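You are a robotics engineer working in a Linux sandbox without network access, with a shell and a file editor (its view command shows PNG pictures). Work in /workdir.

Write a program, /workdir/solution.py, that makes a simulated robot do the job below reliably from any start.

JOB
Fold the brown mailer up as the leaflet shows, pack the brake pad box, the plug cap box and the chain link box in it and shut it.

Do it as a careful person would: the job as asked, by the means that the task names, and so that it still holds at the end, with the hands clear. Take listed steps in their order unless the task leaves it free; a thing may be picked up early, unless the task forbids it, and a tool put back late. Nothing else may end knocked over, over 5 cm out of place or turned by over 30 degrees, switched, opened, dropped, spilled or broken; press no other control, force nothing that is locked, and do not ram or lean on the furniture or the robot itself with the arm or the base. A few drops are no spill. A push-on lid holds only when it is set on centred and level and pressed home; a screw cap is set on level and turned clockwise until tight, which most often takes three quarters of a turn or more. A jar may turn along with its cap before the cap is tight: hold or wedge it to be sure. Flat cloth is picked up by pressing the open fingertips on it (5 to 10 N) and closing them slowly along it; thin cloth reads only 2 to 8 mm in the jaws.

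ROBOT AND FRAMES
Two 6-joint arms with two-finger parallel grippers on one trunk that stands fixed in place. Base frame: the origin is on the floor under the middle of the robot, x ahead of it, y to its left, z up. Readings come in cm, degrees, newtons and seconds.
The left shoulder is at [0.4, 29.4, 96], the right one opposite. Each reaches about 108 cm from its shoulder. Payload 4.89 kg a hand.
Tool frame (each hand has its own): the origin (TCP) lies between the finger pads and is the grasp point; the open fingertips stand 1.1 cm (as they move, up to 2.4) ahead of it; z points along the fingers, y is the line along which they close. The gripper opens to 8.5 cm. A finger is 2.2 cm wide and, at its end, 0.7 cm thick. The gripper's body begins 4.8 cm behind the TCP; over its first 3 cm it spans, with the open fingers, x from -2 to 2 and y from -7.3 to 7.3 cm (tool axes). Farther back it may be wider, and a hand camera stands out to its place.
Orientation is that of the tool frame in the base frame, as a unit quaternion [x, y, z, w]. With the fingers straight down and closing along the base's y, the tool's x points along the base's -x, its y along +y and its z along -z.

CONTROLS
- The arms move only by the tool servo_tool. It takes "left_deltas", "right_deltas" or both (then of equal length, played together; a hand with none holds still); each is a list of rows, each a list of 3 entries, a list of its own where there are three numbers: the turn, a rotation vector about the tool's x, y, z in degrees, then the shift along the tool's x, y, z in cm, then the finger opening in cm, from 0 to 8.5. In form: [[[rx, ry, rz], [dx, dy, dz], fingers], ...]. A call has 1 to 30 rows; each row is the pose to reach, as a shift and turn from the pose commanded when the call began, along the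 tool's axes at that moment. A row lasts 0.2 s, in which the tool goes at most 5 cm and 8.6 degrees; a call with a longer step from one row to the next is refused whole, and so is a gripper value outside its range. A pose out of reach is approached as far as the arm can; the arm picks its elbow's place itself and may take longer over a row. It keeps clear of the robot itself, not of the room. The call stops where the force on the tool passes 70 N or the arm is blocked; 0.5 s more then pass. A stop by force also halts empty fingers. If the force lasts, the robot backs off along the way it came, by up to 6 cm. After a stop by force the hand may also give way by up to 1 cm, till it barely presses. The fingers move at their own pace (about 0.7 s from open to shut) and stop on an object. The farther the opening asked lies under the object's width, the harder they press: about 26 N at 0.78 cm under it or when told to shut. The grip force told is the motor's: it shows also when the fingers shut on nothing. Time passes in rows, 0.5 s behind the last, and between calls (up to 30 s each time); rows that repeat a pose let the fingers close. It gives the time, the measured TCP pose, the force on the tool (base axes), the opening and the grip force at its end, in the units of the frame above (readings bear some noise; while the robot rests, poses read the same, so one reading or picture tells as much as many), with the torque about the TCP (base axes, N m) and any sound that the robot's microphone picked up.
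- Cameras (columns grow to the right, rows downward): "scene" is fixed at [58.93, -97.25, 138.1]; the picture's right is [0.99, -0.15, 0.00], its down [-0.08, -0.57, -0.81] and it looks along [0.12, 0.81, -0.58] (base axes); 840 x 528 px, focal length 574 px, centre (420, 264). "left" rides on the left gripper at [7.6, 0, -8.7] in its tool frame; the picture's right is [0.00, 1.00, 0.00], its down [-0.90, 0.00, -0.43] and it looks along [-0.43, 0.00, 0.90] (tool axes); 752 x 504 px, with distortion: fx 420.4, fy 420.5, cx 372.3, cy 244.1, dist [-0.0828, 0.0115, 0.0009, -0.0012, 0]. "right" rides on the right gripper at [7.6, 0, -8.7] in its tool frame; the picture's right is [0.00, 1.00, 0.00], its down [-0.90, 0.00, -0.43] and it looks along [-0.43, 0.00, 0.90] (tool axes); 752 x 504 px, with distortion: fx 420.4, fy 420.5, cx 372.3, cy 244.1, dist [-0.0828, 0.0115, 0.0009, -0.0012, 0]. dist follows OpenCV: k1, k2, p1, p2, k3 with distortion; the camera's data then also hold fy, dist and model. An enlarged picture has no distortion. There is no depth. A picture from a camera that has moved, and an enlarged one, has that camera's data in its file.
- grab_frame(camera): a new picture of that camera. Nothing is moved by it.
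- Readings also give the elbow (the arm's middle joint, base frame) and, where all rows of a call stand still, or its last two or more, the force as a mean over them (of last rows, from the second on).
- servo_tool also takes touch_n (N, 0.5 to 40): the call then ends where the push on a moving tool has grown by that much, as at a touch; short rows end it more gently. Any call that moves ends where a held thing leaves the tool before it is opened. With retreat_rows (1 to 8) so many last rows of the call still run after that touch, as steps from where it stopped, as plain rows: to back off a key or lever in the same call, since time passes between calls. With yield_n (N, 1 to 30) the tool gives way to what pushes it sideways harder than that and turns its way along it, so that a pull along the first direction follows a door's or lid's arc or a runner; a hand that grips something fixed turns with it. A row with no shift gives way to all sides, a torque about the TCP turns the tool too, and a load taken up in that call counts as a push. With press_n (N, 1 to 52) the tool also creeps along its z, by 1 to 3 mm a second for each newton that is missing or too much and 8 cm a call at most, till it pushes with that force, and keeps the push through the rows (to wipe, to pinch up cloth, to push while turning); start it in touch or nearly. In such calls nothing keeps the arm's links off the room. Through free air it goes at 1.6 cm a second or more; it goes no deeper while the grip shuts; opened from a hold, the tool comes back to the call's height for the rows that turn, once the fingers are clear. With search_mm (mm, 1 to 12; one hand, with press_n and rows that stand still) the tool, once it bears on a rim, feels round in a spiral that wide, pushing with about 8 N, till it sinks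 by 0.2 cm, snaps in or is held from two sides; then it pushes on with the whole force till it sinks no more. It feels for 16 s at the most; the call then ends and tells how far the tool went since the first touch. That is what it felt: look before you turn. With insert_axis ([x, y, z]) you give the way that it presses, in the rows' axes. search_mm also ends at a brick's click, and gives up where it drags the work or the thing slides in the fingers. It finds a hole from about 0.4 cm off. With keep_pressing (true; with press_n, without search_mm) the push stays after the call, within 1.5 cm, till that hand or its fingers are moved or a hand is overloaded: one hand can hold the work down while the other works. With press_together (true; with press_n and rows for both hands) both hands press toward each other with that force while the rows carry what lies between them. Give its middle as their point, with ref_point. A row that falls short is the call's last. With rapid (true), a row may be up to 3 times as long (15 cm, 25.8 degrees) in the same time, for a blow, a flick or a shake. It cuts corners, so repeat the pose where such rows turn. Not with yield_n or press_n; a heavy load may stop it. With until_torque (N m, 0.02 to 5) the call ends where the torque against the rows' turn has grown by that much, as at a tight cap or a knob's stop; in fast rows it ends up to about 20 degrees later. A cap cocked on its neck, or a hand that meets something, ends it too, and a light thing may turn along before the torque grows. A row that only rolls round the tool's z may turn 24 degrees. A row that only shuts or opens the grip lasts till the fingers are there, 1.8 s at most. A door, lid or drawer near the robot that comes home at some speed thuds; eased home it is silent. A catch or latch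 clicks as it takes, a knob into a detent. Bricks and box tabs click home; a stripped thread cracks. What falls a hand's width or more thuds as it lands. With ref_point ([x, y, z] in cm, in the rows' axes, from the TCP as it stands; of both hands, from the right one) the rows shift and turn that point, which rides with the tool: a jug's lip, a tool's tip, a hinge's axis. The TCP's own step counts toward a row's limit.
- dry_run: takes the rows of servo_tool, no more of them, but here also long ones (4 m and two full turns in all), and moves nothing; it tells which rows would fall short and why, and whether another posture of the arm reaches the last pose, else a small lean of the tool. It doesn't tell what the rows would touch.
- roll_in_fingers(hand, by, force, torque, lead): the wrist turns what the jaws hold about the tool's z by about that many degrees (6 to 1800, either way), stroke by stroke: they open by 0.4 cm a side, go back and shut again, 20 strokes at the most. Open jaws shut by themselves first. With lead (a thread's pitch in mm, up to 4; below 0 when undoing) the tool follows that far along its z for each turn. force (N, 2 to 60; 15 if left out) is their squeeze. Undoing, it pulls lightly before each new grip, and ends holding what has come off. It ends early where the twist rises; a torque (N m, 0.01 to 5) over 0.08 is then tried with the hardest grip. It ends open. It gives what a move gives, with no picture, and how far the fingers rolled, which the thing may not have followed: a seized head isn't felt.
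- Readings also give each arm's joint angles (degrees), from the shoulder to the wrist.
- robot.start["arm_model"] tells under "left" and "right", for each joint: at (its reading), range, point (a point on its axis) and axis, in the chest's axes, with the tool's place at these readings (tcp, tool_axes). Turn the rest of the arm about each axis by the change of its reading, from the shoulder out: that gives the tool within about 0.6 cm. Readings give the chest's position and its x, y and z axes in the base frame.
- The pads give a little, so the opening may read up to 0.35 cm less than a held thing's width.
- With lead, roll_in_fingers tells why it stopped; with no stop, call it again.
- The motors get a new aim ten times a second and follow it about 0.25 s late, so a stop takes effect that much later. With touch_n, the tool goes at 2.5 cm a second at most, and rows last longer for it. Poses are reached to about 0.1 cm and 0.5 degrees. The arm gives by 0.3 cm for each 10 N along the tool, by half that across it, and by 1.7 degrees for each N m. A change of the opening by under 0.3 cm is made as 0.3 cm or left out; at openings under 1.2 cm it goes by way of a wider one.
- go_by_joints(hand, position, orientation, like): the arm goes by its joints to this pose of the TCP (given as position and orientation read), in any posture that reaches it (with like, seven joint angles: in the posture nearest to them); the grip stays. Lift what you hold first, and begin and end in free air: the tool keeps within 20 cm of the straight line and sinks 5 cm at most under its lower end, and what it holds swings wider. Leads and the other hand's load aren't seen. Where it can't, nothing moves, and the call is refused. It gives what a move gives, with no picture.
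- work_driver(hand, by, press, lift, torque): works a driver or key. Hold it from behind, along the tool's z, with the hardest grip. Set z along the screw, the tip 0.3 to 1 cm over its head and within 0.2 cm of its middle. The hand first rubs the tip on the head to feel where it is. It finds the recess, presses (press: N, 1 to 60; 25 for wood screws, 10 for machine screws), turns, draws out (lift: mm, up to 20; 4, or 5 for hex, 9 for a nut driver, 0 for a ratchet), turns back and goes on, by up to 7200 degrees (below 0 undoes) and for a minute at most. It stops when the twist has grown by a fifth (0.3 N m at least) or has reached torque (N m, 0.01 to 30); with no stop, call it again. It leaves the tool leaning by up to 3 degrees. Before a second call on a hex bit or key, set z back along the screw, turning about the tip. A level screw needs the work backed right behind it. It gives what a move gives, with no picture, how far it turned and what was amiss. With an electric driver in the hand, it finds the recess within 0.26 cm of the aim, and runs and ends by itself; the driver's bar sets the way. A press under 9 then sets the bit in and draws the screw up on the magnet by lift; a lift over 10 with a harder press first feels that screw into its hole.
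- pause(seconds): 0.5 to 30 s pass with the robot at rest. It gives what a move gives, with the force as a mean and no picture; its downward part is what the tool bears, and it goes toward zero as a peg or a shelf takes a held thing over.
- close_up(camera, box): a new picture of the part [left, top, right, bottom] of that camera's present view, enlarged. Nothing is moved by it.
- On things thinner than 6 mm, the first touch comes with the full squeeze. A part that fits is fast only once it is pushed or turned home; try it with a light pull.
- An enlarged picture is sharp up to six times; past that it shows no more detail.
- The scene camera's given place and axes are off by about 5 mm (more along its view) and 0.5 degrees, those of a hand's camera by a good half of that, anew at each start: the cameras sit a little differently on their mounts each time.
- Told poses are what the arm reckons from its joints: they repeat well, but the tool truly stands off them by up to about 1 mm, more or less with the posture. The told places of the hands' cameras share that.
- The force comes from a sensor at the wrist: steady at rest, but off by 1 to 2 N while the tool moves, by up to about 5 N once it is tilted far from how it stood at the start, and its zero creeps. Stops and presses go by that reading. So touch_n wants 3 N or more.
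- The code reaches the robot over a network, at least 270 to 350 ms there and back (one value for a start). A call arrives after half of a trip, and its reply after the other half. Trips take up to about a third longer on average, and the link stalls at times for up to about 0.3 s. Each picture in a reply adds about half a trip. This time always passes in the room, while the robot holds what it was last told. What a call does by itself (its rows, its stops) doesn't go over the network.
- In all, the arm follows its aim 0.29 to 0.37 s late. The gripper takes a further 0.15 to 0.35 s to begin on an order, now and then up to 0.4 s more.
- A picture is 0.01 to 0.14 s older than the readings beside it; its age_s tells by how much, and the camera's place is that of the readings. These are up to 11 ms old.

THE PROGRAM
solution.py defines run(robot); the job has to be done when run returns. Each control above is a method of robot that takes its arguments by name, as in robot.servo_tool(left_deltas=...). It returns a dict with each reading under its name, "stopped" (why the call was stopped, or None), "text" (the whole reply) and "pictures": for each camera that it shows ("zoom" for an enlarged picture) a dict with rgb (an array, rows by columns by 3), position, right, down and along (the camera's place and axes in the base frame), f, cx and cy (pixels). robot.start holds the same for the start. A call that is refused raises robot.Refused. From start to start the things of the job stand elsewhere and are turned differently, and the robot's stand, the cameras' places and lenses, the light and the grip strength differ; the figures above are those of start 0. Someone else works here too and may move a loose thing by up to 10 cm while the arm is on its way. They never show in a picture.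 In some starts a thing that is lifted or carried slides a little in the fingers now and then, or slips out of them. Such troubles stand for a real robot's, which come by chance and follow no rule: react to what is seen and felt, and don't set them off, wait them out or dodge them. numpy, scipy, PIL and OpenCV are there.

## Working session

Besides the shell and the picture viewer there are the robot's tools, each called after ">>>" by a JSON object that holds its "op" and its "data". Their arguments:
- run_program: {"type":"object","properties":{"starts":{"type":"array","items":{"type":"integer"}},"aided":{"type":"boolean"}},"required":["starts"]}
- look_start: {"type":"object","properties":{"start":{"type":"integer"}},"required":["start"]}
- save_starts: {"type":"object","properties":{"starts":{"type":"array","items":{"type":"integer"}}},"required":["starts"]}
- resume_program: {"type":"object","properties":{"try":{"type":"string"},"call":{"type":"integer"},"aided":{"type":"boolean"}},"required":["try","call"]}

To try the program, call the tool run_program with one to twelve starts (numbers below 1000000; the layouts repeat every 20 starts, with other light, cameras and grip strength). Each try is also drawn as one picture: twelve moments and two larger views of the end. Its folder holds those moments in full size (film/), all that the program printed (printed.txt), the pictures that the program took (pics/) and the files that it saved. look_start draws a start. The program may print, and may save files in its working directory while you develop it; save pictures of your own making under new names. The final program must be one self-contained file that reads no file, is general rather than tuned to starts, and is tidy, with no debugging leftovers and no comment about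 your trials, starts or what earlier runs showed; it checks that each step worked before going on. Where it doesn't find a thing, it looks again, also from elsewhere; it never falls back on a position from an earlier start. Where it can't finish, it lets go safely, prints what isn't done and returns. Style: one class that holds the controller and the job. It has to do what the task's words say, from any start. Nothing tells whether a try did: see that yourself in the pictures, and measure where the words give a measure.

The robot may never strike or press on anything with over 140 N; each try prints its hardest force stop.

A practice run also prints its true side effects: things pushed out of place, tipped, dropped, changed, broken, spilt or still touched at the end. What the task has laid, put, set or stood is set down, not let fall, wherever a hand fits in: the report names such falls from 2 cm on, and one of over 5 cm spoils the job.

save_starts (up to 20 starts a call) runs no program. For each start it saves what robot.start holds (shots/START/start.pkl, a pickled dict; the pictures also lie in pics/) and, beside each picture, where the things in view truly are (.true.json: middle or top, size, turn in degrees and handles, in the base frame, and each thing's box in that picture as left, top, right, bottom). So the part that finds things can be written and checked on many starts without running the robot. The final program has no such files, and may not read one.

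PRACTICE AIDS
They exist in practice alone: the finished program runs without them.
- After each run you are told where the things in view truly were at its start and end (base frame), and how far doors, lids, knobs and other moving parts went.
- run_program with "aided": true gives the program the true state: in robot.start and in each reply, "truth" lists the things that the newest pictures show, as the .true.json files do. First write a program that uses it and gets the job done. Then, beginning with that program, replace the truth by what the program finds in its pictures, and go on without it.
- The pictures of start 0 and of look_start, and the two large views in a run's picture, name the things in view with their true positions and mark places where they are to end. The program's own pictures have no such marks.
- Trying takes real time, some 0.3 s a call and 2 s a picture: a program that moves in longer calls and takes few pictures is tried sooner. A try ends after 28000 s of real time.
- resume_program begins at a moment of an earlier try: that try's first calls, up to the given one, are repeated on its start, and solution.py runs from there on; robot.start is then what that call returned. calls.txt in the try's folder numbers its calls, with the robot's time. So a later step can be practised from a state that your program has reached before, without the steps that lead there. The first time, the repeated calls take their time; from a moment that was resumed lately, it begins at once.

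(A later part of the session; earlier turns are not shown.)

View /workdir/tmp/s.png

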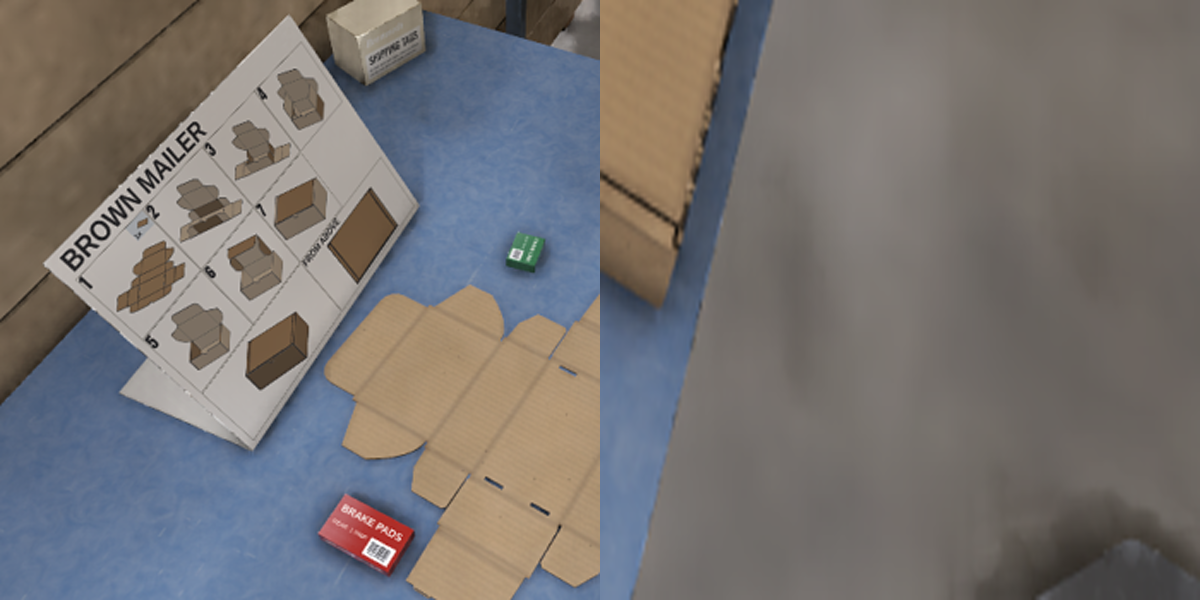

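```bash
cd /workdir && cmp core.py solution.py && wc -l solution.py && sed -n 1,420p solution.py
```

```text
975 solution.py
import re
from contextlib import suppress
from functools import partial
from itertools import product

import cv2
import numpy as np
from scipy.spatial.transform import Rotation

HANDS = ("left", "right")
SIDE = {"left": -1, "right": 1}
X, Y, Z = np.eye(3)
CARD = 0.3  # thickness of the card, cm
GIVE = 0.045  # how far the arm gives under a press, cm per N
SHOULDER = {"left": np.array([6.0, 42, 96]), "right": np.array([6.0, -42, 96])}
REACH = 89.5  # how far from the shoulder the wrist is taken
WRIST = 24.0  # from the TCP back to the wrist
CAMERA, CAMERA_AXIS = np.array([7.6, 0, -8.7]), np.array([-0.43, 0, 0.9])  # in the tool frame
BOXES = {"brake pad box": (8.8, 5.2, 1.7), "plug cap box": (7.6, 2.8, 1.7), "chain link box": (5.0, 4.0, 1.6)}
# Where each box goes in the tray: x, y and the height of what it lies on.
BERTHS = {"brake pad box": (-2.1, 0.3, CARD), "plug cap box": (3.0, 0.3, CARD), "chain link box": (-2.1, 0.3, CARD + 1.7)}

# The mailer's frame has its origin under the middle of the base and y towards the lid.
# Its half at x > 0, panel by panel: what the panel hangs on, a point and the axis of that crease, its flat outline.
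PANELS = {
    "base": (None, (0, 0), X, [(0, -5.65), (9.33, -5.65), (9.33, 5.65), (0, 5.65)]),
    "front": ("base", (0, -5.65), -X, [(0, -12.1), (9, -12.1), (9, -5.65), (0, -5.65)]),
    "back": ("base", (0, 5.65), X, [(0, 5.65), (9, 5.65), (9, 12.16), (0, 12.16)]),
    "front_ear": ("front", (9, 0), -Y, [(9, -5.8), (14.15, -5.8), (14.15, -10.35), (11.7, -11.75), (9, -11.9)]),
    "back_ear": ("back", (9, 0), -Y, [(9, 5.8), (14.15, 5.8), (14.15, 10.35), (11.7, 11.75), (9, 11.9)]),
    "outer": ("base", (9.33, 0), -Y, [(9.33, -5.75), (15.84, -5.75), (15.84, 5.75), (9.33, 5.75)]),
    "inner": ("outer", (15.84, 0), -Y, [(15.84, -5.35), (22.8, -5.05), (22.8, 5.05), (15.84, 5.35)]),
    "lid": ("back", (0, 12.16), X, [(0, 12.16), (8.19, 12.16), (8.19, 23.14), (0, 23.14)]),
    "wing": ("lid", (8.19, 0), -Y, [(8.19, 12.3), (10, 12.9), (12, 14.5), (13.75, 17), (13.75, 20.4), (8.19, 22.4)]),
    "tuck": ("lid", (0, 23.14), X, [(0, 23.14), (7.7, 23.14), (7.7, 26.5), (7, 28.2), (5.3, 28.9), (0, 28.9)]),
}
WALLS = dict(front=87, back=85, front_ear=90, back_ear=90)
TRAY = dict(front=90, back=90, front_ear=90, back_ear=90, outer=90, inner=180)
SHUT = dict(TRAY, wing=90, tuck=90, lid=90)
CORNER = np.array([14.15, 5.78, 0])  # inside corner between an ear and a side flap
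PIVOT = np.array([0, 8.4, 0])  # middle of the flat blank
# Plan of the table: one cell a centimetre, rows along x and columns along y.
PLAN = np.stack(np.meshgrid(np.arange(35.0, 125), np.arange(-80.0, 81), indexing="ij"), axis=-1)


def unit(v):
    v = np.asarray(v, float)
    return v / np.linalg.norm(v)


def turn(axis, degrees):
    return Rotation.from_rotvec(unit(axis) * np.radians(degrees)).as_matrix()


def cos(degrees):
    return np.cos(np.radians(degrees))


def sin(degrees):
    return np.sin(np.radians(degrees))


def wrap(degrees, period=360.0):
    return (degrees + period / 2) % period - period / 2


def lean(towards, degrees):
    """Direction from the fingertips to the wrist, so many degrees off the vertical."""
    return unit(towards) * sin(degrees) + Z * cos(degrees)


def tool(back, camera):
    """Tool axes with the wrist along `back` and the hand camera on the side `camera`."""
    z = -unit(back)
    x = unit(np.asarray(camera, float) - z * np.dot(camera, z))
    return np.column_stack([x, np.cross(z, x), z])


def tip_ahead(opening):
    """How far the fingertips stand ahead of the TCP."""
    return np.sqrt(5.715 ** 2 - (opening / 2 - 0.54) ** 2) - 3.29


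def tip_extent(R, direction, opening=0.0):
    """How far the fingers' ends stand out from the middle of the tips in that direction."""
    x, y, z = R.T @ direction
    half = opening / 2
    return 1.1 * abs(x) + max((half + 0.65) * abs(y), (half + 1.25) * abs(y) - 0.7 * z)


def mailer(**folds):
    """The mailer's panels with their creases folded by so many degrees."""
    frames, pieces = {None: (np.eye(3), Z * CARD / 2)}, []
    for name, (parent, point, axis, outline) in PANELS.items():
        (R, t), S, crease = frames[parent], turn(axis, folds.get(name, 0)), np.array([*point, 0])
        frames[name] = R, t = R @ S, t + R @ (crease - S @ crease)
        points = np.pad(outline, ((0, 0), (0, 1))) @ R.T + t
        pieces += [points, points * [-1, 1, 1]]
    return pieces


def cuboid(size):
    return [np.array([(i, j, k) for i in (-0.5, 0.5) for j in (-0.5, 0.5) for k in (0, 1)]) * size]


def placed(pieces, x, y, yaw, z=0.0):
    R = turn(Z, yaw)
    return [points @ R.T + [x, y, z] for points in pieces]


def project(view, points):
    d = points - view["position"]
    depth = np.maximum(d @ view["along"], 1.0)
    return np.stack([view["cx"] + view["f"] * (d @ view["right"]) / depth,
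                     view["cy"] + view["f"] * (d @ view["down"]) / depth], axis=-1)


def paint(shape, outlines):
    """Mask of convex pieces whose corners are given as (column, row)."""
    mask = np.zeros(shape, np.uint8)
    for corners in outlines:
        cv2.fillConvexPoly(mask, cv2.convexHull(np.round(corners * 16).astype(np.int32)), 1, shift=4)
    return mask


def silhouette(view, pieces):
    return paint(view["mat"].shape, [project(view, points) for points in pieces])


def footprint(pieces):
    return paint(PLAN.shape[:2], [(points[:, :2] - PLAN[0, 0])[:, ::-1] for points in pieces])


def from_above(views, colour, z):
    """Which cells of the plan show that colour in any view, at height z."""
    cells = np.dstack([PLAN, np.full(PLAN.shape[:2], z)])
    return np.max([cv2.remap(view[colour].astype(np.uint8), project(view, cells).astype(np.float32), None,
                             cv2.INTER_NEAREST) for view in views], axis=0)


def clearance(mask):
    """Distance of each cell from the nearest set one."""
    return cv2.distanceTransform((mask == 0).astype(np.uint8), cv2.DIST_L2, cv2.DIST_MASK_PRECISE)


def fit(views, evidence, shape, guesses, steps):
    """Climb from the best guess to the values at which shape(*values) covers most evidence.

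    Also gives the mean evidence under that silhouette."""
    def score(values):
        pieces = shape(*values)
        masks = [silhouette(view, pieces) for view in views]
        areas = [cv2.countNonZero(mask) for mask in masks]
        return sum(cv2.mean(e, mask)[0] * area for e, mask, area in zip(evidence, masks, areas)), sum(areas)

    values = np.array(max(guesses, key=score), float)
    best = score(values)
    for scale in 0.5 ** np.arange(5):
        better = True
        while better:
            better = False
            for step in np.vstack([np.diag(steps), -np.diag(steps)]) * scale:
                trial = score(values + step)
                if trial[0] > best[0] + 1e-3:
                    values, best, better = values + step, trial, True
    return values, best[0] / max(best[1], 1)


class Packer:
    def __init__(self, robot):
        self.robot = robot
        self.state = robot.start
        self.aim = {h: self.pose(h) for h in HANDS}
        self.sent = dict(self.aim)
        self.grip = {h: float(np.clip(round(self.state[h + "_opening"], 1), 0, 8.5)) for h in HANDS}
        self.table_z = 74.0
        self.edge = None
        self.origin = self.axes = self.yaw = None
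        self.mat_colour = {}
        self.mat = self.table = None
        self.boxes = {}
        self.in_hand = {}
        self.clicks = 0

    # ---- controller
    def pose(self, hand):
        return (np.array(self.state[hand + "_position"], float),
                Rotation.from_quat(self.state[hand + "_orientation"]).as_matrix())

    def force(self, hand):
        return np.array(self.state[hand + "_wrist_force"], float)

    def call(self, control, **arguments):
        self.state = getattr(self.robot, control)(**arguments)
        self.clicks += sum(line.count("click") for line in self.state["text"].split("\n") if line.startswith("heard"))
        return self.state

    def rows(self, paths, speed, spin):
        """Cut {hand: [(tcp, axes, opening), ...]} into rows that the hands play together."""
        rows = {h: [] for h in paths}
        last = {h: (*self.sent[h], self.grip[h]) for h in paths}
        for i in range(max(map(len, paths.values()))):
            legs, count = {}, 1
            for h, path in paths.items():
                p0, R0, g0 = last[h]
                p, R, g = path[min(i, len(path) - 1)]
                last[h] = (p, R, g0 if g is None else g)
                rotation = Rotation.from_matrix(R0.T @ R).as_rotvec()
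                legs[h] = (p0, R0, p - p0, rotation, last[h][2])
                seconds = max(np.linalg.norm(p - p0) / speed, np.degrees(np.linalg.norm(rotation)) / spin)
                count = max(count, int(np.ceil(seconds / 0.2 - 1e-6)))
            for h, (p0, R0, shift, rotation, g) in legs.items():
                rows[h] += [(p0 + shift * k, R0 @ Rotation.from_rotvec(rotation * k).as_matrix(), g)
                            for k in np.arange(1, count + 1) / count]
        return rows

    def move(self, paths, speed=20.0, spin=40.0, **options):
        """Play the paths; tells why the move was stopped, or None. A hand without a path keeps its aim."""
        while any(paths.values()):
            rows = self.rows(paths, speed, spin)
            count = min(30, max(map(len, rows.values())))
            batch = {h: rows[h][:count] if h in rows else [(*self.aim[h], self.grip[h])] * count
                     for h in HANDS if h in rows or self.sent[h] is not self.aim[h]}
            deltas = {}
            for h in batch:
                p0, R0 = self.sent[h]
                deltas[h + "_deltas"] = [[Rotation.from_matrix(R0.T @ R).as_rotvec(degrees=True).tolist(),
                                          (R0.T @ (p - p0)).tolist(), float(g)] for p, R, g in batch[h]]
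            reply = self.call("servo_tool", **deltas, **options)
            if reply["stopped"]:
                self.sent = {h: self.pose(h) for h in HANDS}
                if "left the tool" not in reply["text"]:
                    self.aim.update({h: self.sent[h] for h in rows})
                    if "touch_n" not in options:
                        raise RuntimeError(f"a move was stopped ({reply['stopped']})")
                    return reply["stopped"]
                count = max(1, int(re.search(r"stopped in row (\d+)", reply["text"])[1]) - 1)
            for h in batch:
                p, R, self.grip[h] = batch[h][count - 1]
                self.aim[h] = self.pose(h) if f"{h} hand out of reach" in reply["text"] else (p, R)
                if not reply["stopped"]:
                    self.sent[h] = self.aim[h]
            paths = {h: rows[h][count:] for h in rows}
        return None

    def insist(self, hand, limit=1.6):
        """Make up for what the arm gives, till the tool stands where it was aimed."""
        goal, R = self.aim[hand]
        for _ in range(3):
            short = goal - self.pose(hand)[0]
            extra = self.aim[hand][0] - goal + 1.3 * short
            if np.linalg.norm(short) < 0.12 or np.linalg.norm(self.aim[hand][0] - goal) > limit - 0.05:
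                break
            self.move({hand: [(goal + extra * min(1, limit / np.linalg.norm(extra)), R, None)]}, speed=2)

    def shift(self, hand, by, opening=None, **options):
        p, R = self.aim[hand]
        return self.move({hand: [(p + by, R, opening)]}, **options)

    def above(self, hand, p, R, z):
        """The point over p at height z at least, drawn in as far as the arm's reach asks."""
        p = np.array([*p[:2], max(p[2], z)])
        arm = p - R[:, 2] * WRIST - SHOULDER[hand]
        return p - unit(arm * [1, 1, 0]) * max(0, np.hypot(*arm[:2]) - np.sqrt(REACH ** 2 - arm[2] ** 2))

    def approach(self, paths, height=26.0):
        """Go from above to the start of each hand's path, and along it."""
        full = {}
        for h, path in paths.items():
            (p0, R0), (p, R, g) = self.aim[h], path[0]
            z = self.table_z + height
            start, end = self.above(h, p0, R0, z), self.above(h, p, R, z)
            half_way = tool(-R0[:, 2] - R[:, 2], -X)  # a wide turn passes the middle of the wrist's range
            wide = R0[1, 0] * R[1, 0] < 0 and np.trace(R0.T @ R) < 1
            full[h] = [(start, R0, None)] + [((start + end) / 2, half_way, g)] * int(wide) + [(end, R, g)] + path
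        self.move(full)

    def rest(self, *hands):
        self.approach({h: [(np.array([56.0, -SIDE[h] * 42, self.table_z + 32]), tool(Z, -X), None)] for h in hands})

    # ---- seeing
    def look(self, hand):
        """A picture from that hand with a mask for each colour; colours are judged against the blue mat."""
        view = dict(self.robot.grab_frame(camera=hand)["pictures"][hand])
        f, cx, cy = view["f"], view["cx"], view["cy"]
        rgb = cv2.undistort(view["rgb"], np.array([[f, 0, cx], [0, view.get("fy", f), cy], [0, 0, 1]]),
                            np.array(view.get("dist", np.zeros(5))), None, np.array([[f, 0, cx], [0, f, cy], [0, 0, 1]]))
        red, green, blue = np.log(cv2.GaussianBlur(rgb.astype(np.float32), (0, 0), 1.0) + 6).transpose(2, 0, 1)
        colour = np.dstack([red - green, blue - green, green])
        if hand not in self.mat_colour:
            bright = green > np.median(green) - 0.5
            mat = bright & (np.abs(blue - red - np.percentile((blue - red)[bright], 88)) < 0.1)
            self.mat_colour[hand] = np.median(colour[mat], axis=0)
        r, b, light = (colour - self.mat_colour[hand]).transpose(2, 0, 1)
        yellow = np.exp(2.2 * light) * (1 - np.exp(2.2 * (b + 0.23))) > 1.1  # glare does not change this measure
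        view["mat"] = (np.hypot(r, b) < 0.15) & (light > -1.0)
        view["card"] = (np.hypot(r - 0.34, (b + 0.5) / 1.2) < 0.11) & (light > -1.2) & ~yellow
        view["pale"] = ~view["mat"] & ~view["card"] & (light > -0.3)
        for name, mask in (("brake pad box", (r > 0.42) & (b > -0.1 - 0.45 * r)),
                           ("plug cap box", (r > 0.12) & (r < 0.6) & ((b < -0.8) | yellow)),
                           ("chain link box", (b < -0.22) & (r < -0.1 - 0.5 * b) & (r < 0.1))):
            view[name] = cv2.morphologyEx(mask.astype(np.uint8), cv2.MORPH_CLOSE, np.ones((7, 7), np.uint8))
        return view

    def view_pose(self, target, R, distance):
        return np.asarray(target, float) - R @ (CAMERA + CAMERA_AXIS * distance), R, 8.5

    def overview(self, spread=22.0, tilt=12.0):
        R = tool(lean(-X, tilt), -X)
        self.approach({h: [self.view_pose([82, -SIDE[h] * spread, self.table_z], R, 62)] for h in HANDS})
        return [self.look(h) for h in HANDS]

    def search(self, what, finder, views=None):
        """What the finder makes of the views; where it finds nothing, it gets others from elsewhere."""
        for spread, tilt in ((22, 12), (38, 12), (15, 0), (32, -6)):
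            found = finder(views or self.overview(spread, tilt))
            if found is not None:
                return found
            views = None
        raise RuntimeError(f"the {what} cannot be seen")

    def find_edge(self, views):
        """Where the mat begins, ahead of the robot."""
        xs, ys = np.arange(40, 80, 0.1), np.arange(-50.0, 51)
        points = np.stack(np.meshgrid(xs, ys, [self.table_z], indexing="ij"), axis=-1)[:, :, 0]
        edges = []
        for view in views:
            mat = cv2.remap(view["mat"].astype(np.uint8), project(view, points).astype(np.float32), None, cv2.INTER_NEAREST)
            mat = cv2.morphologyEx(mat, cv2.MORPH_OPEN, np.ones((21, 1), np.uint8))
            firsts = xs[mat.argmax(axis=0)][mat.any(axis=0)]
            if len(firsts) > 15:
                edges.append(np.median(firsts[np.abs(firsts - np.percentile(firsts, 15)) < 0.8]))
        return np.mean(edges) if edges else None

    def card_evidence(self, views):
        return [view["card"] - (view["mat"] + 0.5 * view["pale"]).astype(np.float32) for view in views]

    def find_blank(self, views):
        """x, y, yaw of the flat blank and the height it lies at."""
        plan = from_above(views, "card", self.table_z).astype(np.float32) - from_above(views, "mat", self.table_z)
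        flat, matches = mailer(), []
        for yaw in range(0, 360, 4):
            pattern = paint((61, 61), [points[:, 1::-1] for points in placed(flat, 30, 30, yaw)])
            match = cv2.filter2D(plan, -1, pattern.astype(np.float32), borderType=cv2.BORDER_CONSTANT)
            matches.append((match.max(), *PLAN.reshape(-1, 2)[match.argmax()], yaw, self.table_z))
        pose, cover = fit(views, self.card_evidence(views), lambda *pose: placed(flat, *pose),
                          [match[1:] for match in sorted(matches)[-6:]], (1, 1, 3, 1))
        return pose if cover > 0.6 else None

    def box_evidence(self, name, view):
        other = np.any([view[colour] for colour in ("mat", "card", *BOXES)], axis=0)
        return np.select([view[name] > 0, other], [1, -1], 0.6 * view["pale"]).astype(np.float32)

    def spot_box(self, name, views, floor=0.0):
        """Where the colour of a box shows that lies `floor` above the table."""
        plan = cv2.blur((from_above(views, name, self.table_z + floor + 1) & self.table).astype(np.float32), (5, 5))
        return PLAN.reshape(-1, 2)[cv2.GaussianBlur(plan, (0, 0), 1.5).argmax()] if plan.max() > 0.2 else None

    def find_box(self, name, views):
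        """x, y, yaw of a box on the table."""
        spot = self.spot_box(name, views)
        if spot is None:
            return None
        pose, cover = fit(views, [self.box_evidence(name, view) for view in views],
                          lambda *pose: placed(cuboid(BOXES[name]), *pose, self.table_z),
                          [(*spot, yaw) for yaw in range(0, 180, 15)], (0.8, 0.8, 10))
        return pose if cover > 0.5 else None

    def agrees(self, pose):
        """Whether a pose seen is the one that the mailer was given, within what the cameras can tell."""
        return np.linalg.norm(pose[:2] - self.origin[:2]) < 0.9 and abs(wrap(pose[2] - self.yaw)) < 2.5

    def outline(self, view, pieces):
        return silhouette(view, placed(pieces, *self.origin[:2], self.yaw, self.table_z)) > 0

    def mismatch(self, views, pieces):
        """The share of the mailer's expected outline in which the mat shows instead."""
        return np.concatenate([view["mat"][self.outline(view, pieces)] for view in views]).mean()

    def folded(self, hand, before, after, azimuth=0.0):
        """Look from that hand's side whether the card has left the shape `before` for the shape `after`."""
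        out = self.axes @ turn(Z, azimuth * SIDE[hand]) @ X * SIDE[hand]
        self.approach({hand: [self.view_pose(self.origin + out * 5 + Z * 4, tool(lean(out, 20), out), 42)]})
        view = self.look(hand)
        if self.mismatch([view], after) > 0.35:
            return False
        vacated = self.outline(view, before) & (clearance(self.outline(view, after)) > 7)
        return (view["card"] & vacated).sum() <= 0.35 * vacated.sum()

    def find_tray(self, views):
        """x, y, yaw of the open tray."""
        def shape(x, y, yaw, lid):
            return placed(mailer(**TRAY, lid=lid), x, y, yaw, self.table_z)

        guesses = [(self.origin[0] + dx, self.origin[1] + dy, self.yaw, 0) for dx, dy in product((0, -4, 4, -8, 8), repeat=2)]
        pose, cover = fit(views, self.card_evidence(views), shape, guesses, (1, 1, 4, 4))
        return pose[:3] if cover > 0.3 else None

    def track_tray(self, views=None):
        """Follow the tray if it has been moved."""
        pose = self.search("mailer", self.find_tray, views)
        if not self.agrees(pose):
            self.place(*pose)

    def survey(self):
        """Find the table, the flat blank and the boxes."""
        views = self.overview()
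        *pose, z = self.search("mailer", self.find_blank, views)
        if self.edge is None:
            self.table_z = z
            self.place(*pose)
            self.feel_table()
            self.edge = self.search("table's edge", self.find_edge, views)
        self.place(*pose)
        self.mat = from_above(views, "mat", self.table_z)
        solid = cv2.morphologyEx(self.mat, cv2.MORPH_OPEN, np.ones((5, 5), np.uint8))
        self.table = paint(solid.shape, [np.argwhere(solid)[:, ::-1]])
        for name in BOXES:
            self.boxes[name] = self.search(name, partial(self.find_box, name), views)
```

```bash
cd /workdir && sed -n 420,700p solution.py
```

```text
    def feel_table(self):
        """Take the table's height by touching the flat blank with each hand."""
        heights = []
        self.rest(*HANDS)
        for hand in HANDS:
            spots = [self.origin + self.axes @ [x, y, 0] for x, y in ((-6, 0), (6, 0), (0, -8), (0, 16))]
            spot = min(spots, key=lambda p: np.linalg.norm(p - SHOULDER[hand]))
            self.approach({hand: [(spot + Z * (1.8 + tip_ahead(0)), tool(Z, -X), 0)]})
            if not self.shift(hand, -Z * 3.5, speed=0.7, touch_n=4):
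                raise RuntimeError("the table is not where it was seen")
            heights.append(self.pose(hand)[0][2] - tip_ahead(0) - CARD)
            self.rest(hand)
        self.table_z = np.mean(heights)

    # ---- mailer frame
    def place(self, x, y, yaw):
        self.origin, self.yaw, self.axes = np.array([x, y, self.table_z]), yaw, turn(Z, yaw)

    def at(self, tip, R, opening=0.0):
        """The pose with the middle of the fingertips at `tip`, given in the mailer's frame."""
        return (self.origin + self.axes @ (np.asarray(tip, float) - R[:, 2] * tip_ahead(opening)),
                self.axes @ R, opening)

    def on_card(self, spot, R, opening, above):
        """The pose with the fingertips that far above the flat card."""
        return self.at([*spot, CARD + above + tip_extent(R, -Z, opening)], R, opening)

    def hold(self, hand, spot, R, opening=0.0, force=25.0):
        """Press the card down on the table at `spot`; the aim allows for the way the arm gives."""
        self.approach({hand: [self.on_card(spot, R, opening, 0.8)]})
        p, R, g = self.on_card(spot, R, opening, 0)
        outward = unit((p - SHOULDER[hand]) * [1, 1, 0])
        self.move({hand: [(p, R, g), (p - (Z + 0.22 * outward) * force * GIVE, R, g)]}, speed=3)
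        if self.force(hand)[2] < force / 3:
            raise RuntimeError("the mailer could not be held down")

    def release(self, *hands):
        self.move({h: [(self.pose(h)[0], self.aim[h][1], None), (self.pose(h)[0] + Z * 1.5, self.aim[h][1], None)]
                   for h in hands}, speed=4)

    # ---- moving the small boxes
    def nearer_hand(self, name):
        return "left" if self.boxes[name][1] > 0 else "right"

    def grasp(self, hand, name):
        """The most upright grasp within reach: TCP, tool axes and the width between the jaws."""
        x, y, yaw = self.boxes[name]
        length, width, _ = BOXES[name]
        centre = np.array([x, y, self.table_z])
        home = unit((SHOULDER[hand] - centre) * [1, 1, 0])
        grasps = []
        for quarter, span in ((0, width), (90, length)):
            along, across = (v * np.sign(v @ home) for v in turn(Z, yaw + quarter).T[:2])
            for pitch, roll in product((6, 14, 22, 30, 38), (0, 8)):
                R = tool(lean(along, pitch) + across * sin(roll), along)
                p = centre + Z * (0.45 + tip_extent(R, -Z, span)) - R[:, 2] * tip_ahead(span)
                excess = np.linalg.norm((p - R[:, 2] * WRIST - SHOULDER[hand])[:2]) - REACH
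                if span < 7.8:
                    grasps.append((max(excess, 0) * 30 + pitch + 2 * roll + quarter * span / 10, p, R, span))
        return min(grasps, key=lambda grasp: grasp[0])[1:]

    def holds(self, hand, span):
        return abs(self.state[hand + "_opening"] - span) < 0.55

    def pick(self, name):
        """Look at the box from close by and lift it. Gives the hand and the width held."""
        for _ in range(8):
            hand = self.nearer_hand(name)
            p, R, span = self.grasp(hand, name)
            self.approach({hand: [(p - R[:, 2] * 9, R, min(span + 2.6, 8.5))]}, height=14)
            expected, found = self.boxes[name], self.find_box(name, [self.look(hand)])
            if found is None:
                self.boxes[name] = self.search(name, partial(self.find_box, name))
                self.rest(*HANDS)
                continue
            self.boxes[name] = found
            if np.linalg.norm((found - expected)[:2]) > 2.5:
                continue
            p, R, span = self.grasp(hand, name)
            self.move({hand: [(p - R[:, 2] * 3, R, min(span + 2.6, 8.5))]})
            if not self.move({hand: [(p, R, None)]}, speed=2.5, touch_n=8):
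                self.move({hand: [(p, R, span - 1.1)] * 7})
                if self.holds(hand, span):
                    self.shift(hand, Z * 2.8, speed=6)
                    if self.holds(hand, span):
                        self.in_hand[hand] = name, span, turn(Z, -found[2]), p - [*found[:2], self.table_z], R
                        return hand
            self.move({hand: [(*self.aim[hand], min(span + 2.6, 8.5))] * 4 + [(p - R[:, 2] * 9, R, None)]})
        raise RuntimeError(f"the {name} could not be picked up")

    def carrying(self, hand, spot, yaw):
        """The pose that has the middle of the held box's underside at `spot` and the camera towards the robot."""
        _, _, undo, offset, R = self.in_hand[hand]
        S = min((turn(Z, yaw + half) @ undo for half in (0, 180)), key=lambda S: (S @ R)[0, 0])
        return spot + S @ offset, S @ R, None

    def carry(self, hand, spots, yaw, speed=14.0):
        """Tells whether the box is still in the jaws after the move."""
        self.move({hand: [self.carrying(hand, spot, yaw) for spot in spots]}, speed=speed)
        if not self.holds(hand, self.in_hand[hand][1]):
            del self.in_hand[hand]
        return hand in self.in_hand

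    def follow_slide(self, hand, view):
        """Allow for how far the held box has slid along the jaws."""
        name, span, undo, offset, R = self.in_hand[hand]
        (p, now), along = self.pose(hand), unit(R[:, 0] * [1, 1, 0])

        def shape(slide, drop, pitch):
            points = cuboid(BOXES[name])[0] @ undo @ turn(R[:, 1], pitch).T + along * slide - Z * drop
            return [(points - offset) @ R @ now.T + p]

        (slide, _, _), cover = fit([view], [self.box_evidence(name, view)], shape, [(0, 0, 0)], (0.8, 0.4, 8))
        if cover > 0.5 and abs(slide) > 0.4:
            self.in_hand[hand] = name, span, undo, offset - along * slide, R

    def set_down(self, hand, depth):
        """Lower the held box till it rests, at most that far, and let go."""
        self.shift(hand, -Z * depth, speed=1.5, touch_n=4)
        span = self.in_hand.pop(hand)[1]
        p, R = self.aim[hand]
        self.move({hand: [(p, R, span + 0.7)] * 5 + [(p + Z * 2, R, None)]}, speed=4)
        self.shift(hand, Z * 9)

    def clear_way(self):
        """Move aside each box that lies where the blank or the hands will pass."""
        poses = [(*self.origin[:2], self.yaw), *self.rolling_route(), (self.edge + 2, 0, -90)]
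        room = clearance(footprint([p for pose in poses for p in placed(mailer(), *pose)]) | (abs(PLAN[..., 1]) < 21))
        moved = False
        for name in sorted(BOXES, key=lambda name: -abs(self.boxes[name][1])):
            covered = {n: footprint(placed(cuboid(BOXES[n]), *self.boxes[n])) for n in BOXES}
            own, hand = covered.pop(name), self.nearer_hand(name)
            stretch = np.linalg.norm(PLAN - SHOULDER[hand][:2], axis=-1)
            if room[own > 0].min() > 3 and stretch[own > 0].mean() < REACH:
                continue
            free = self.mat | (clearance(own) < 3) & self.table
            margin = np.min([room - 3.5, clearance(1 - free) - 1, clearance(sum(covered.values())) - 3], axis=0)
            margin -= np.hypot(*BOXES[name][:2]) / 2
            merit = np.minimum(margin, 1.5) - 0.03 * np.linalg.norm(PLAN - self.boxes[name][:2], axis=-1)
            best = np.where(stretch < REACH - 3, merit, -99).argmax()
            if margin.flat[best] < -1.5:
                raise RuntimeError(f"there is no room to set the {name} aside")
            spot = np.array([*PLAN.reshape(-1, 2)[best], self.table_z])
            hand = self.pick(name)
            if self.carry(hand, [spot + Z * 2.8, spot + Z * 0.8], 0):
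                self.set_down(hand, 1.3)
                self.boxes[name] = np.array([*spot[:2], 0])
            self.rest(hand)
            moved = True
        return moved

    def pack(self, name):
        def berth(height, ahead=0.0):
            return self.origin + self.axes @ [x, y - ahead, height]

        x, y, floor = BERTHS[name]
        for _ in range(5):
            hand = self.pick(name)
            gate = self.origin + self.axes @ [SIDE[hand] * 20, -1, 0]
            detour = np.array([gate[0], self.boxes[name][1], self.table_z])
            if self.carry(hand, [detour + Z * 2.8, gate + Z * 2.8, gate + Z * 8.8, berth(8.8, 1)], self.yaw + 90):
                view = self.look(hand)
                self.follow_slide(hand, view)
                self.track_tray([view])
                if self.carry(hand, [berth(8.8), berth(floor + 1.9)], self.yaw + 90, speed=8):
                    self.set_down(hand, 2.4)
            self.move({hand: [self.at([x / 2, -1, 12], tool(lean(-Y, 6), -Y), 8.5)]})
            spot = self.spot_box(name, [self.look(hand)], floor)
            self.shift(hand, self.axes @ X * SIDE[hand] * 24)
            self.rest(hand)
            if spot is not None and all(abs(self.axes.T @ ([*spot, 0] - self.origin))[:2] < [8.5, 5.6]):
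                return
            self.boxes[name] = self.search(name, partial(self.find_box, name))
            self.rest(*HANDS)
        raise RuntimeError(f"the {name} could not be packed")

    # ---- moving the flat blank
    def shove(self, corners, route, push=Y):
        """Set a fingertip into an inside corner of the flat blank on each side, and take it along the route.

        The fingers' square sides face along `push`. Tells whether the corners were where they were expected."""
        middle = turn(Z, route[len(route) // 2][2])
        cameras = {h: push * np.sign(middle @ push @ (SHOULDER[h] - self.origin)) for h in HANDS}

        def cage(h, gap, height=None):
            corner = corners[h]
            home = (self.axes.T @ (SHOULDER[h] - self.origin) - corner) * [1, 1, 0]
            inward = np.where(home * corner < 0, home, 0) - corner * 0.01
            R = tool(lean(inward, np.clip((np.linalg.norm(home) - REACH + 3) * 2.6, 0, 30)), cameras[h])
            size = np.abs(R) @ [1.1, 0.6, 0]
            tip = corner + np.sign(corner) * (gap + size)
            if height is None:  # pressed on the table, but clear of its edge
                height = np.interp((self.origin + self.axes @ tip)[0] - self.edge, (-2.6, -1.6, 1.2, 2), (-0.4, 0.06, 0.06, -0.2))
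            return self.at(tip + Z * (height + size[2]), R)

        self.approach({h: [cage(h, 1.4, 1.5)] for h in HANDS}, height=10)
        if self.mismatch([self.look(h) for h in HANDS], mailer()) > 0.1:
            return False
        self.move({h: [cage(h, 1.4), cage(h, 0.1)] for h in HANDS}, speed=2)
        engaged = all(self.pose(h)[0][2] - self.aim[h][0][2] < 0.38 for h in HANDS)
        if engaged:
            paths = {h: [] for h in HANDS}
            for pose in route:
                self.place(*pose)
                for h in HANDS:
                    paths[h].append(cage(h, 0.1))
            self.move(paths, speed=3.5)
        self.move({h: [cage(h, 0.5, 0.2), cage(h, 0.5, 2)] for h in HANDS}, speed=4)
        return engaged

    def rolling_route(self):
        """Poses that turn the lid away from the robot while little of the blank overhangs the edge."""
        def reach(yaw):
            return -np.vstack(placed(mailer(), 0, 0, yaw))[:, 0].min()

        change = wrap(-90 - self.yaw)
        first = self.edge + reach(self.yaw) - self.origin[0]
        rise = np.clip(first, 2.0, 7.5) - first
        y = (self.origin + self.axes @ PIVOT)[1]
        route = []
        for step in range(1, int(max(abs(change) / 2 + abs(y) / 0.8, abs(rise) / 0.6)) + 2):
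            yaw = self.yaw + np.sign(change) * np.clip((step - abs(y) / 0.8) * 2, 0, abs(change))
            middle, overhang = np.sign(y) * max(abs(y) - 0.8 * step, 0), first + np.clip(rise, -0.6 * step, 0.6 * step)
            route.append((self.edge + reach(yaw) - overhang, middle - (turn(Z, yaw) @ PIVOT)[1], yaw))
        return route

    def turn_blank(self):
        """Take the blank along its route as far as one hold goes; tells whether that was all the way."""
        def lasts(corner):
            """For how much of the route the hands stay uncrossed and within reach, and whether they push the side flaps."""
            count = 0
            for x, y, yaw in route:
                offset = (turn(Z, yaw) @ corner)[:2]
                stretch = max(np.linalg.norm([x, y] - SIDE[h] * offset - SHOULDER[h][:2]) for h in HANDS)
                if offset[1] < 2 or stretch > REACH + 10.5:
                    break
                count += 1
            return count, corner[0] * corner[1] * wrap(-90 - self.yaw) < 0

        route = self.rolling_route()
        corner = max((CORNER * [i, j, 0] for i in (-1, 1) for j in (-1, 1)), key=lasts)
        count, by_flaps = lasts(corner)
        if not count:
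            raise RuntimeError("the blank is out of reach")
        return self.shove({"left": corner, "right": -corner}, route[:count], Y if by_flaps else X) and count == len(route)

    def line_up(self):
        """Turn the blank and draw it forward till its front wall hangs over the table's edge."""
        for _ in range(10):
            self.survey()
            if (not self.clear_way() and self.turn_blank()
                    and self.shove({"left": CORNER * [-1, 1, 0], "right": CORNER}, [(self.edge + 2, self.origin[1], -90)])
                    and self.agrees(self.search("mailer", self.find_blank))):
                return
        raise RuntimeError("the blank could not be brought to the table's edge")

    # ---- folding
    def fold_path(self, hinge, flat, rise, keys, step=6.0):
        """Fingertip poses that push a flap round its crease.

        keys: rows of (angle, radius, offset, back, camera), blended in between."""
        angles = [k[0] for k in keys]
        path = []
        for a in np.linspace(angles[0], angles[-1], int(abs(angles[-1] - angles[0]) / step) + 2):
            radius, offset, back, camera = (
                np.array([np.interp(a, angles, v) for v in np.array([k[i] for k in keys], float).reshape(len(keys), -1).T])
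                for i in (1, 2, 3, 4))
            R = tool(back, camera)
            along, normal = flat * cos(a) + rise * sin(a), rise * cos(a) - flat * sin(a)
            tip = hinge + offset + along * radius - normal * (CARD / 2 + tip_extent(R, normal))
            path.append(self.at(tip, R))
        return path

    def tip_blank(self, hand, degrees):
        """Rock the held blank over the table's edge."""
        p, R = self.aim[hand]
        pivot = np.array([self.edge, p[1], self.table_z])
        swings = [turn(-Y, degrees * k) for k in np.linspace(0, 1, 7)[1:]]
        self.move({hand: [(pivot + S @ (p - pivot), S @ R, None) for S in swings]})
```

```bash
cd /workdir && sed -n 700,980p solution.py
```

```text
    def raise_back_wall(self):
        """Two fingers astride the table's edge tip the lid up for the other hand; tells whether their hold lasted."""
        hinge, side = np.array([0, 5.65, CARD / 2]), lean(X, 55)
        self.hold("left", [-3, -1], tool(Z, -X), 8.5, force=20)
        self.tip_blank("left", 15)
        path = self.fold_path(hinge, Y, Z, [(12, 20, 5.5 * X, side, Z), (72, 20, 5.5 * X, side, Z)])
        p, R, g = path[0]
        self.approach({"right": [(p + self.axes @ X * 8, R, g), path[0]]})
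        self.tip_blank("left", -15)
        self.move({"right": path + path[:3:-1]})
        held = self.force("left")[2] > 8
        self.release("left")
        return held

    def crease_back_wall(self):
        hinge, side, upright = np.array([0, 5.65, CARD / 2]), lean(X, 55), lean(X + Y, 18)
        self.hold("left", [-19.5, 1.8], tool(lean(-X, 12), -X), 5.0, force=30)
        path = self.fold_path(hinge, Y, Z, [(35, 20, 5.5 * X, side, Z), (108, 20, 5.5 * X, side, Z),
                                            (120, 13, 4 * X, lean(X + 0.7 * Y, 40), -X),
                                            (132, 5.3, 0 * X, upright, -X), (155, 5.3, 0 * X, upright, -X)], step=4)
        self.move({"right": path})
        self.insist("right")
        self.move({"right": path[:9:-1]})
        self.shift("right", self.axes @ X * 18)
        self.release("left")

    def fold_back_wall(self):
        self.line_up()
        self.rest(*HANDS)
        if not self.raise_back_wall():
            return False
        self.crease_back_wall()
        return self.folded("right", mailer(), mailer(back=85))

    def fold_front_wall(self):
        hinge, low, upright = np.array([5, -5.65, CARD / 2]), lean(-Y, 45), lean(X * 0.7 - Y, 25)
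        path = self.fold_path(hinge, -Y, Z, [(-15, 5.3, 0 * X, low, -Y), (70, 5.3, 0 * X, low, -Y),
                                             (120, 5.3, 0 * X, upright, -Y), (154, 5.3, 0 * X, upright, -Y)])
        p, R, g = path[0]
        self.rest("right")
        self.approach({"right": [(p + self.axes @ [6, -3.4, 0], R, g), (p - self.axes @ Y * 3.4, R, g)]}, height=15)
        self.move({"right": path}, speed=8)
        self.insist("right")
        self.move({"right": path[:13:-1]}, speed=10)
        self.shift("right", self.axes @ [5, -5, 8])
        return self.folded("right", mailer(back=85, front=20), mailer(back=85, front=80))

    def fold_ear(self, hand, end):
        """end: -1 for the ear of the front wall, 1 for that of the back wall."""
        out = X * SIDE[hand]
        hinge = out * 8.99 + Y * end * 5.65 + Z * 1.1
        first, last = lean(out, 52), lean(out - 0.2 * Y, 52)
        path = self.fold_path(hinge, out, -Y * end, [(-65, 5.0, 0 * X, first, -Y), (0, 4.0, 0 * X, first, -Y),
                                                     (90, 3.8, 0 * X, last, -Y), (174, 4.2, 0 * X, last, -Y)], step=9)
        p, R, g = path[0]
        self.approach({hand: [(p + self.axes @ out * 7 + Z * 1.5, R, g), path[0]]}, height=12)
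        self.move({hand: path}, speed=6)
        self.move({hand: path[:14:-1]}, speed=8)
        self.shift(hand, self.axes @ (out * 8 + Z * 2))
        self.right_wall(hand, end)
        unfolded = mailer(**{**WALLS, "front_ear" if end < 0 else "back_ear": -20})[hand == "left"::2]
        return self.folded(hand, unfolded, mailer(**WALLS), azimuth=-35 * end)

    def right_wall(self, hand, end):
        """Nudge the front or back wall upright, coming from well outside it; its crease holds it there."""
        out = X * SIDE[hand]
        hinge, back = out * 7 + Y * end * 5.65 + Z * CARD / 2, lean(out + 0.15 * end * Y, 55)
        path = self.fold_path(hinge, Y * end, Z, [(25, 9.0, 2 * out, back, -Y), (50, 4.0, 0 * X, back, -Y),
                                                  (92, 3.8, 0 * X, back, -Y)])
        p, R, g = path[0]
        outside = [(p + self.axes @ out * 9, R, g)]
        self.move({hand: outside + path[:1]})
        self.move({hand: path + path[::-1] + outside}, speed=8)

    def raise_side_wall(self, hand):
        out = X * SIDE[hand]
        hinge, low = out * 9.33 + Z * CARD / 2, lean(-Y, 45)
        path = self.fold_path(hinge, out, Z, [(-17, 11, -3.6 * Y, low, -Y), (15, 11, -3.6 * Y, low, -Y),
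                                              (55, 11, -3 * Y, lean(out - Y, 45), -Y), (88, 11.2, -0.8 * Y, lean(out, 5), -Y)])
        p, R, g = path[0]
        self.approach({hand: [(p - self.axes @ Y * 6, R, g)]}, height=12)
        self.move({hand: path}, speed=10)

    def curl(self, hinge, flat, rise, R, radius, gap, depth, start=0.0):
        """One finger pushes a flap over square; then the jaws slide on, the other finger backing the panel."""
        nose = 1.1 * abs(R[:, 0] @ flat)
        path = []
        for a in np.linspace(start, 84, 13):
            clear = CARD / 2 + max(0, 0.6 * cos(a) - 0.7 * sin(a)) + nose * sin(a)
            corner = flat * (radius * cos(a) + clear * sin(a)) + rise * (radius * sin(a) - clear * cos(a))
            path.append(self.at(hinge + corner - rise * (0.65 + gap / 2), R, gap))
        return path + [self.at(hinge - flat * d + rise * (gap / 2 - behind), R, gap)
                       for behind, d in ((0.57, 0.7), (0.22, 1.7), (0.22, depth))]

    def squeeze(self, hand, seat, rise, thickness, last):
        """Shut the jaws by steps while the backing finger stays at `seat`."""
        R = self.axes.T @ self.aim[hand][1]
        steps = [*np.arange(self.grip[hand] - 0.5, thickness, -0.45)]
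        path = [self.at(seat + rise * g / 2, R, g) for g in steps for _ in range(2)]
        p, R, _ = self.at(seat + rise * thickness / 2, R, thickness)
        self.move({hand: path + [(p, R, last)] * 8})

    def roll_side_wall(self, hand):
        out = X * SIDE[hand]
        hinge = out * 9.33 - 0.8 * Y + 6.66 * Z
        path = self.curl(hinge, Z, -out, tool(Z, -Y), 4.5, 4.5, 4.85)
        self.move({hand: path[:1] * 4 + path}, speed=5)
        clicks = self.clicks
        for _ in range(3):
            self.squeeze(hand, hinge + out * 0.18 - Z * 4.85, -out, 1.0, 0.6)
            seated, R = self.aim[hand]
            for depth in (0.9, 1.35, 1.8, 2.2):
                self.move({hand: [(seated - Z * depth, R, None)] + [(seated - Z * depth, R, 0)] * 4}, speed=1.5)
                if self.clicks >= clicks + 2:
                    self.move({hand: [(seated - Z * 0.9, R, None)]}, speed=3)
                    return
            self.move({hand: [(seated, R, None)] + [(seated, R, 2.4)] * 5}, speed=3)
        self.move({hand: path[-1:] * 4 + path[::-1]}, speed=5)
        raise RuntimeError(f"the tabs of the {hand} side wall did not click home")

    def move_box_in(self):
        self.move({h: [(self.pose(h)[0] + Z * 0.1, self.aim[h][1], None)] for h in HANDS}, speed=2)
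        self.move({h: [(self.aim[h][0] + X * 6, self.aim[h][1], None)] for h in HANDS}, speed=5)
        self.place(self.origin[0] + 6, self.origin[1], self.yaw)
        self.let_go(*HANDS)

    def let_go(self, *hands, opening=2.2):
        self.move({h: [(*self.aim[h], opening)] * 4 + [(self.aim[h][0] - self.aim[h][1][:, 2] * 8, self.aim[h][1], None)]
                   for h in hands}, speed=10)

    def pinch_side_wall(self, hand):
        """Take hold of the tray where it stands now; tells whether its wall is between the fingers."""
        spot, R = X * SIDE[hand] * 9 - Y * 2.5, tool(Z, -Y)
        self.track_tray()
        self.rest(*HANDS)
        self.approach({hand: [self.at(spot + Z * 9, R, 3.0)]}, height=20)
        if self.mismatch([self.look(hand)], mailer(**TRAY)) > 0.15:
            return False
        if not self.move({hand: [self.at(spot + Z * 3, R, 3.0)]}, speed=2.5, touch_n=8):
            self.move({hand: [self.at(spot + Z * 3, R, 1.0)[:2] + (0,)] * 8})
            if self.holds(hand, 1.0):
                return True
        self.let_go(hand, opening=3.0)
        return False

    def fold_wing(self, hand):
        out = X * SIDE[hand]
        hinge = out * 8.19 + Y * 5.8 + Z * 12.2
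        path = self.curl(hinge, out, -Y, tool(lean(out, 60), Z), 4.0, 3.6, 3.0, start=-12)
        p, R, g = path[0]
        self.approach({hand: [(p + self.axes @ out * 7, R, g), path[0]]}, height=16)
        self.move({hand: path}, speed=5)
        self.squeeze(hand, hinge - out * 3.0 + Y * 0.18, -Y, 0.5, 0)
        if self.state[hand + "_opening"] > 0.55:  # lid and wing lie between the jaws
            return True
        self.leave_wing(hand)
        return False

    def leave_wing(self, hand):
        """Let the wing spring back while one finger still backs the lid."""
        out = X * SIDE[hand]
        R, seat = self.axes.T @ self.aim[hand][1], out * 5.19 + Y * 6.2 + Z * 12.2
        path = [self.at(seat - Y * g / 2, R, g) for g in np.arange(1.3, 7.4, 0.6) for _ in range(2)]
        p, R, g = path[-1]
        self.move({hand: path + [path[-1]] * 3 + [(p + self.axes @ out * 5, R, g)]}, speed=4)
        self.shift(hand, self.axes @ out * 6)

    def fold_tuck(self, hand):
        hinge = X * SIDE[hand] * 0.8 + Y * 5.8 + Z * 17.63
        path = self.curl(hinge, Z, -Y, tool(Z, X * SIDE[hand]), 4.3, 3.9, 1.65, start=-12)
        p, R, g = path[0]
        self.approach({hand: [(p + self.axes @ X * SIDE[hand] * 14, R, g), path[0]]}, height=20)
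        free = self.force(hand)
        self.move({hand: path}, speed=5)
        if np.linalg.norm(self.force(hand) - free) > 2:
            return True
        self.move({hand: path[::-1] + [(p + self.axes @ X * SIDE[hand] * 14, R, g)]}, speed=5)
        return False

    def back_up(self, hand):
        """Set a fingertip behind the back wall, so that the box cannot slide away from the push on the tuck."""
        out = X * SIDE[hand]
        R = tool(lean(out + 0.45 * Y, 52), -Y)
        tip = out * 2.5 + Y * (5.8 + tip_extent(R, -Y)) + Z * 2.8
        self.move({hand: [self.at(tip + out * 14 + Y * 3 + Z * 6, R), self.at(tip + out * 9 + Y * 2.5, R),
                          self.at(tip + Y * 2, R)]})
        self.move({hand: [self.at(tip, R)]}, speed=2)

    def lid_pose(self, hand, angle, setback, tilt, gap):
        """The rear fingertip on the lid, `setback` behind the tuck's crease, with the lid shut by `angle`."""
        along, normal = lean(-Y, angle), lean(-Y, angle - 90)
        touch = X * SIDE[hand] * 0.8 + Y * 5.7 + Z * 6.66 + along * (10.97 - setback) + normal * CARD / 2
        return self.at(touch + lean(-Y, tilt + 90) * gap / 2, tool(lean(-Y, tilt), X * SIDE[hand]), gap)

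    def shut_lid(self, hand):
        """One finger swings the lid down, the other keeps the tuck bent till it is inside the front wall."""
        path = []
        for angle in np.linspace(4, 68, 17):
            slant = angle * 36 / 68
            path.append(self.lid_pose(hand, angle, 3.9 * cos(slant - 64) / sin(64) - 0.23, angle - slant, 3.9))
        path += [self.lid_pose(hand, *key) for key in ((72, 3.4, 20, 3.9), (77, 3.2, 8, 4.4), (82, 3, 0, 4.9), (91.5, 2.8, 0, 4.9))]
        self.move({hand: path}, speed=4)
        self.shift(hand, Z * 5, speed=6)

    # ---- the job
    def ensure(self, what, step, *arguments):
        """Repeat a step till it tells that it has worked."""
        if not any(step(*arguments) for _ in range(3)):
            raise RuntimeError(f"could not {what}")

    def fold_walls(self):
        self.ensure("fold the back wall", self.fold_back_wall)
        self.hold("left", [-6.5, 2], tool(lean(-Y, 8), -Y), 8.5, force=42)
        self.ensure("fold the front wall", self.fold_front_wall)
        for end in (-1, 1):
            self.ensure("fold an ear", self.fold_ear, "right", end)
        self.release("left")
        self.rest("left")
        self.hold("right", [8.5, -0.4], tool(Z, -Y), 7.0, force=34)
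        for end in (-1, 1):
            self.ensure("fold an ear", self.fold_ear, "left", end)

    def lock_side_walls(self):
        self.raise_side_wall("left")
        self.roll_side_wall("left")
        self.release("right")
        self.shift("right", Z * 8)
        self.raise_side_wall("right")
        self.roll_side_wall("right")
        self.move_box_in()
        self.rest(*HANDS)

    def shut(self):
        self.ensure("hold the tray", self.pinch_side_wall, "right")
        self.ensure("fold a wing", self.fold_wing, "left")
        self.let_go("right")
        self.shift("right", self.axes @ X * 12)
        self.ensure("fold a wing", self.fold_wing, "right")
        self.leave_wing("right")
        self.ensure("fold the tuck flap", self.fold_tuck, "right")
        self.leave_wing("left")
        self.back_up("left")
        self.shut_lid("right")
        self.shift("left", self.axes @ [-12, 3, 3])
        self.rest("left")
        if not self.folded("right", mailer(**{**SHUT, "lid": 60}), mailer(**SHUT)):
            raise RuntimeError("the lid did not stay shut")
        self.rest("right")

    def back_off(self):
        """Set down what is held and take the hands clear."""
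        for hand in list(self.in_hand):
            self.set_down(hand, 10)
        self.release(*HANDS)
        self.move({h: [(*self.aim[h], max(self.grip[h], 2.2))] * 5 for h in HANDS})
        self.move({h: [(p - R[:, 2] * 6, R, None)] for h, (p, R) in self.aim.items()}, speed=6)
        self.rest(*HANDS)

    def run(self):
        steps = {"fold the walls and their ears": self.fold_walls, "lock the side walls": self.lock_side_walls,
                 **{f"pack the {name}": partial(self.pack, name) for name in BOXES}, "shut the mailer": self.shut}
        troubles = (RuntimeError, self.robot.Refused)
        try:
            for name in list(steps):
                steps[name]()
                del steps[name]
            print("The mailer is folded, packed and shut.")
        except troubles as trouble:
            print(f"Stopped: {trouble}. Not done: {', '.join(steps)}.")
            with suppress(*troubles):
                self.back_off()


def run(robot):
    Packer(robot).run()
```

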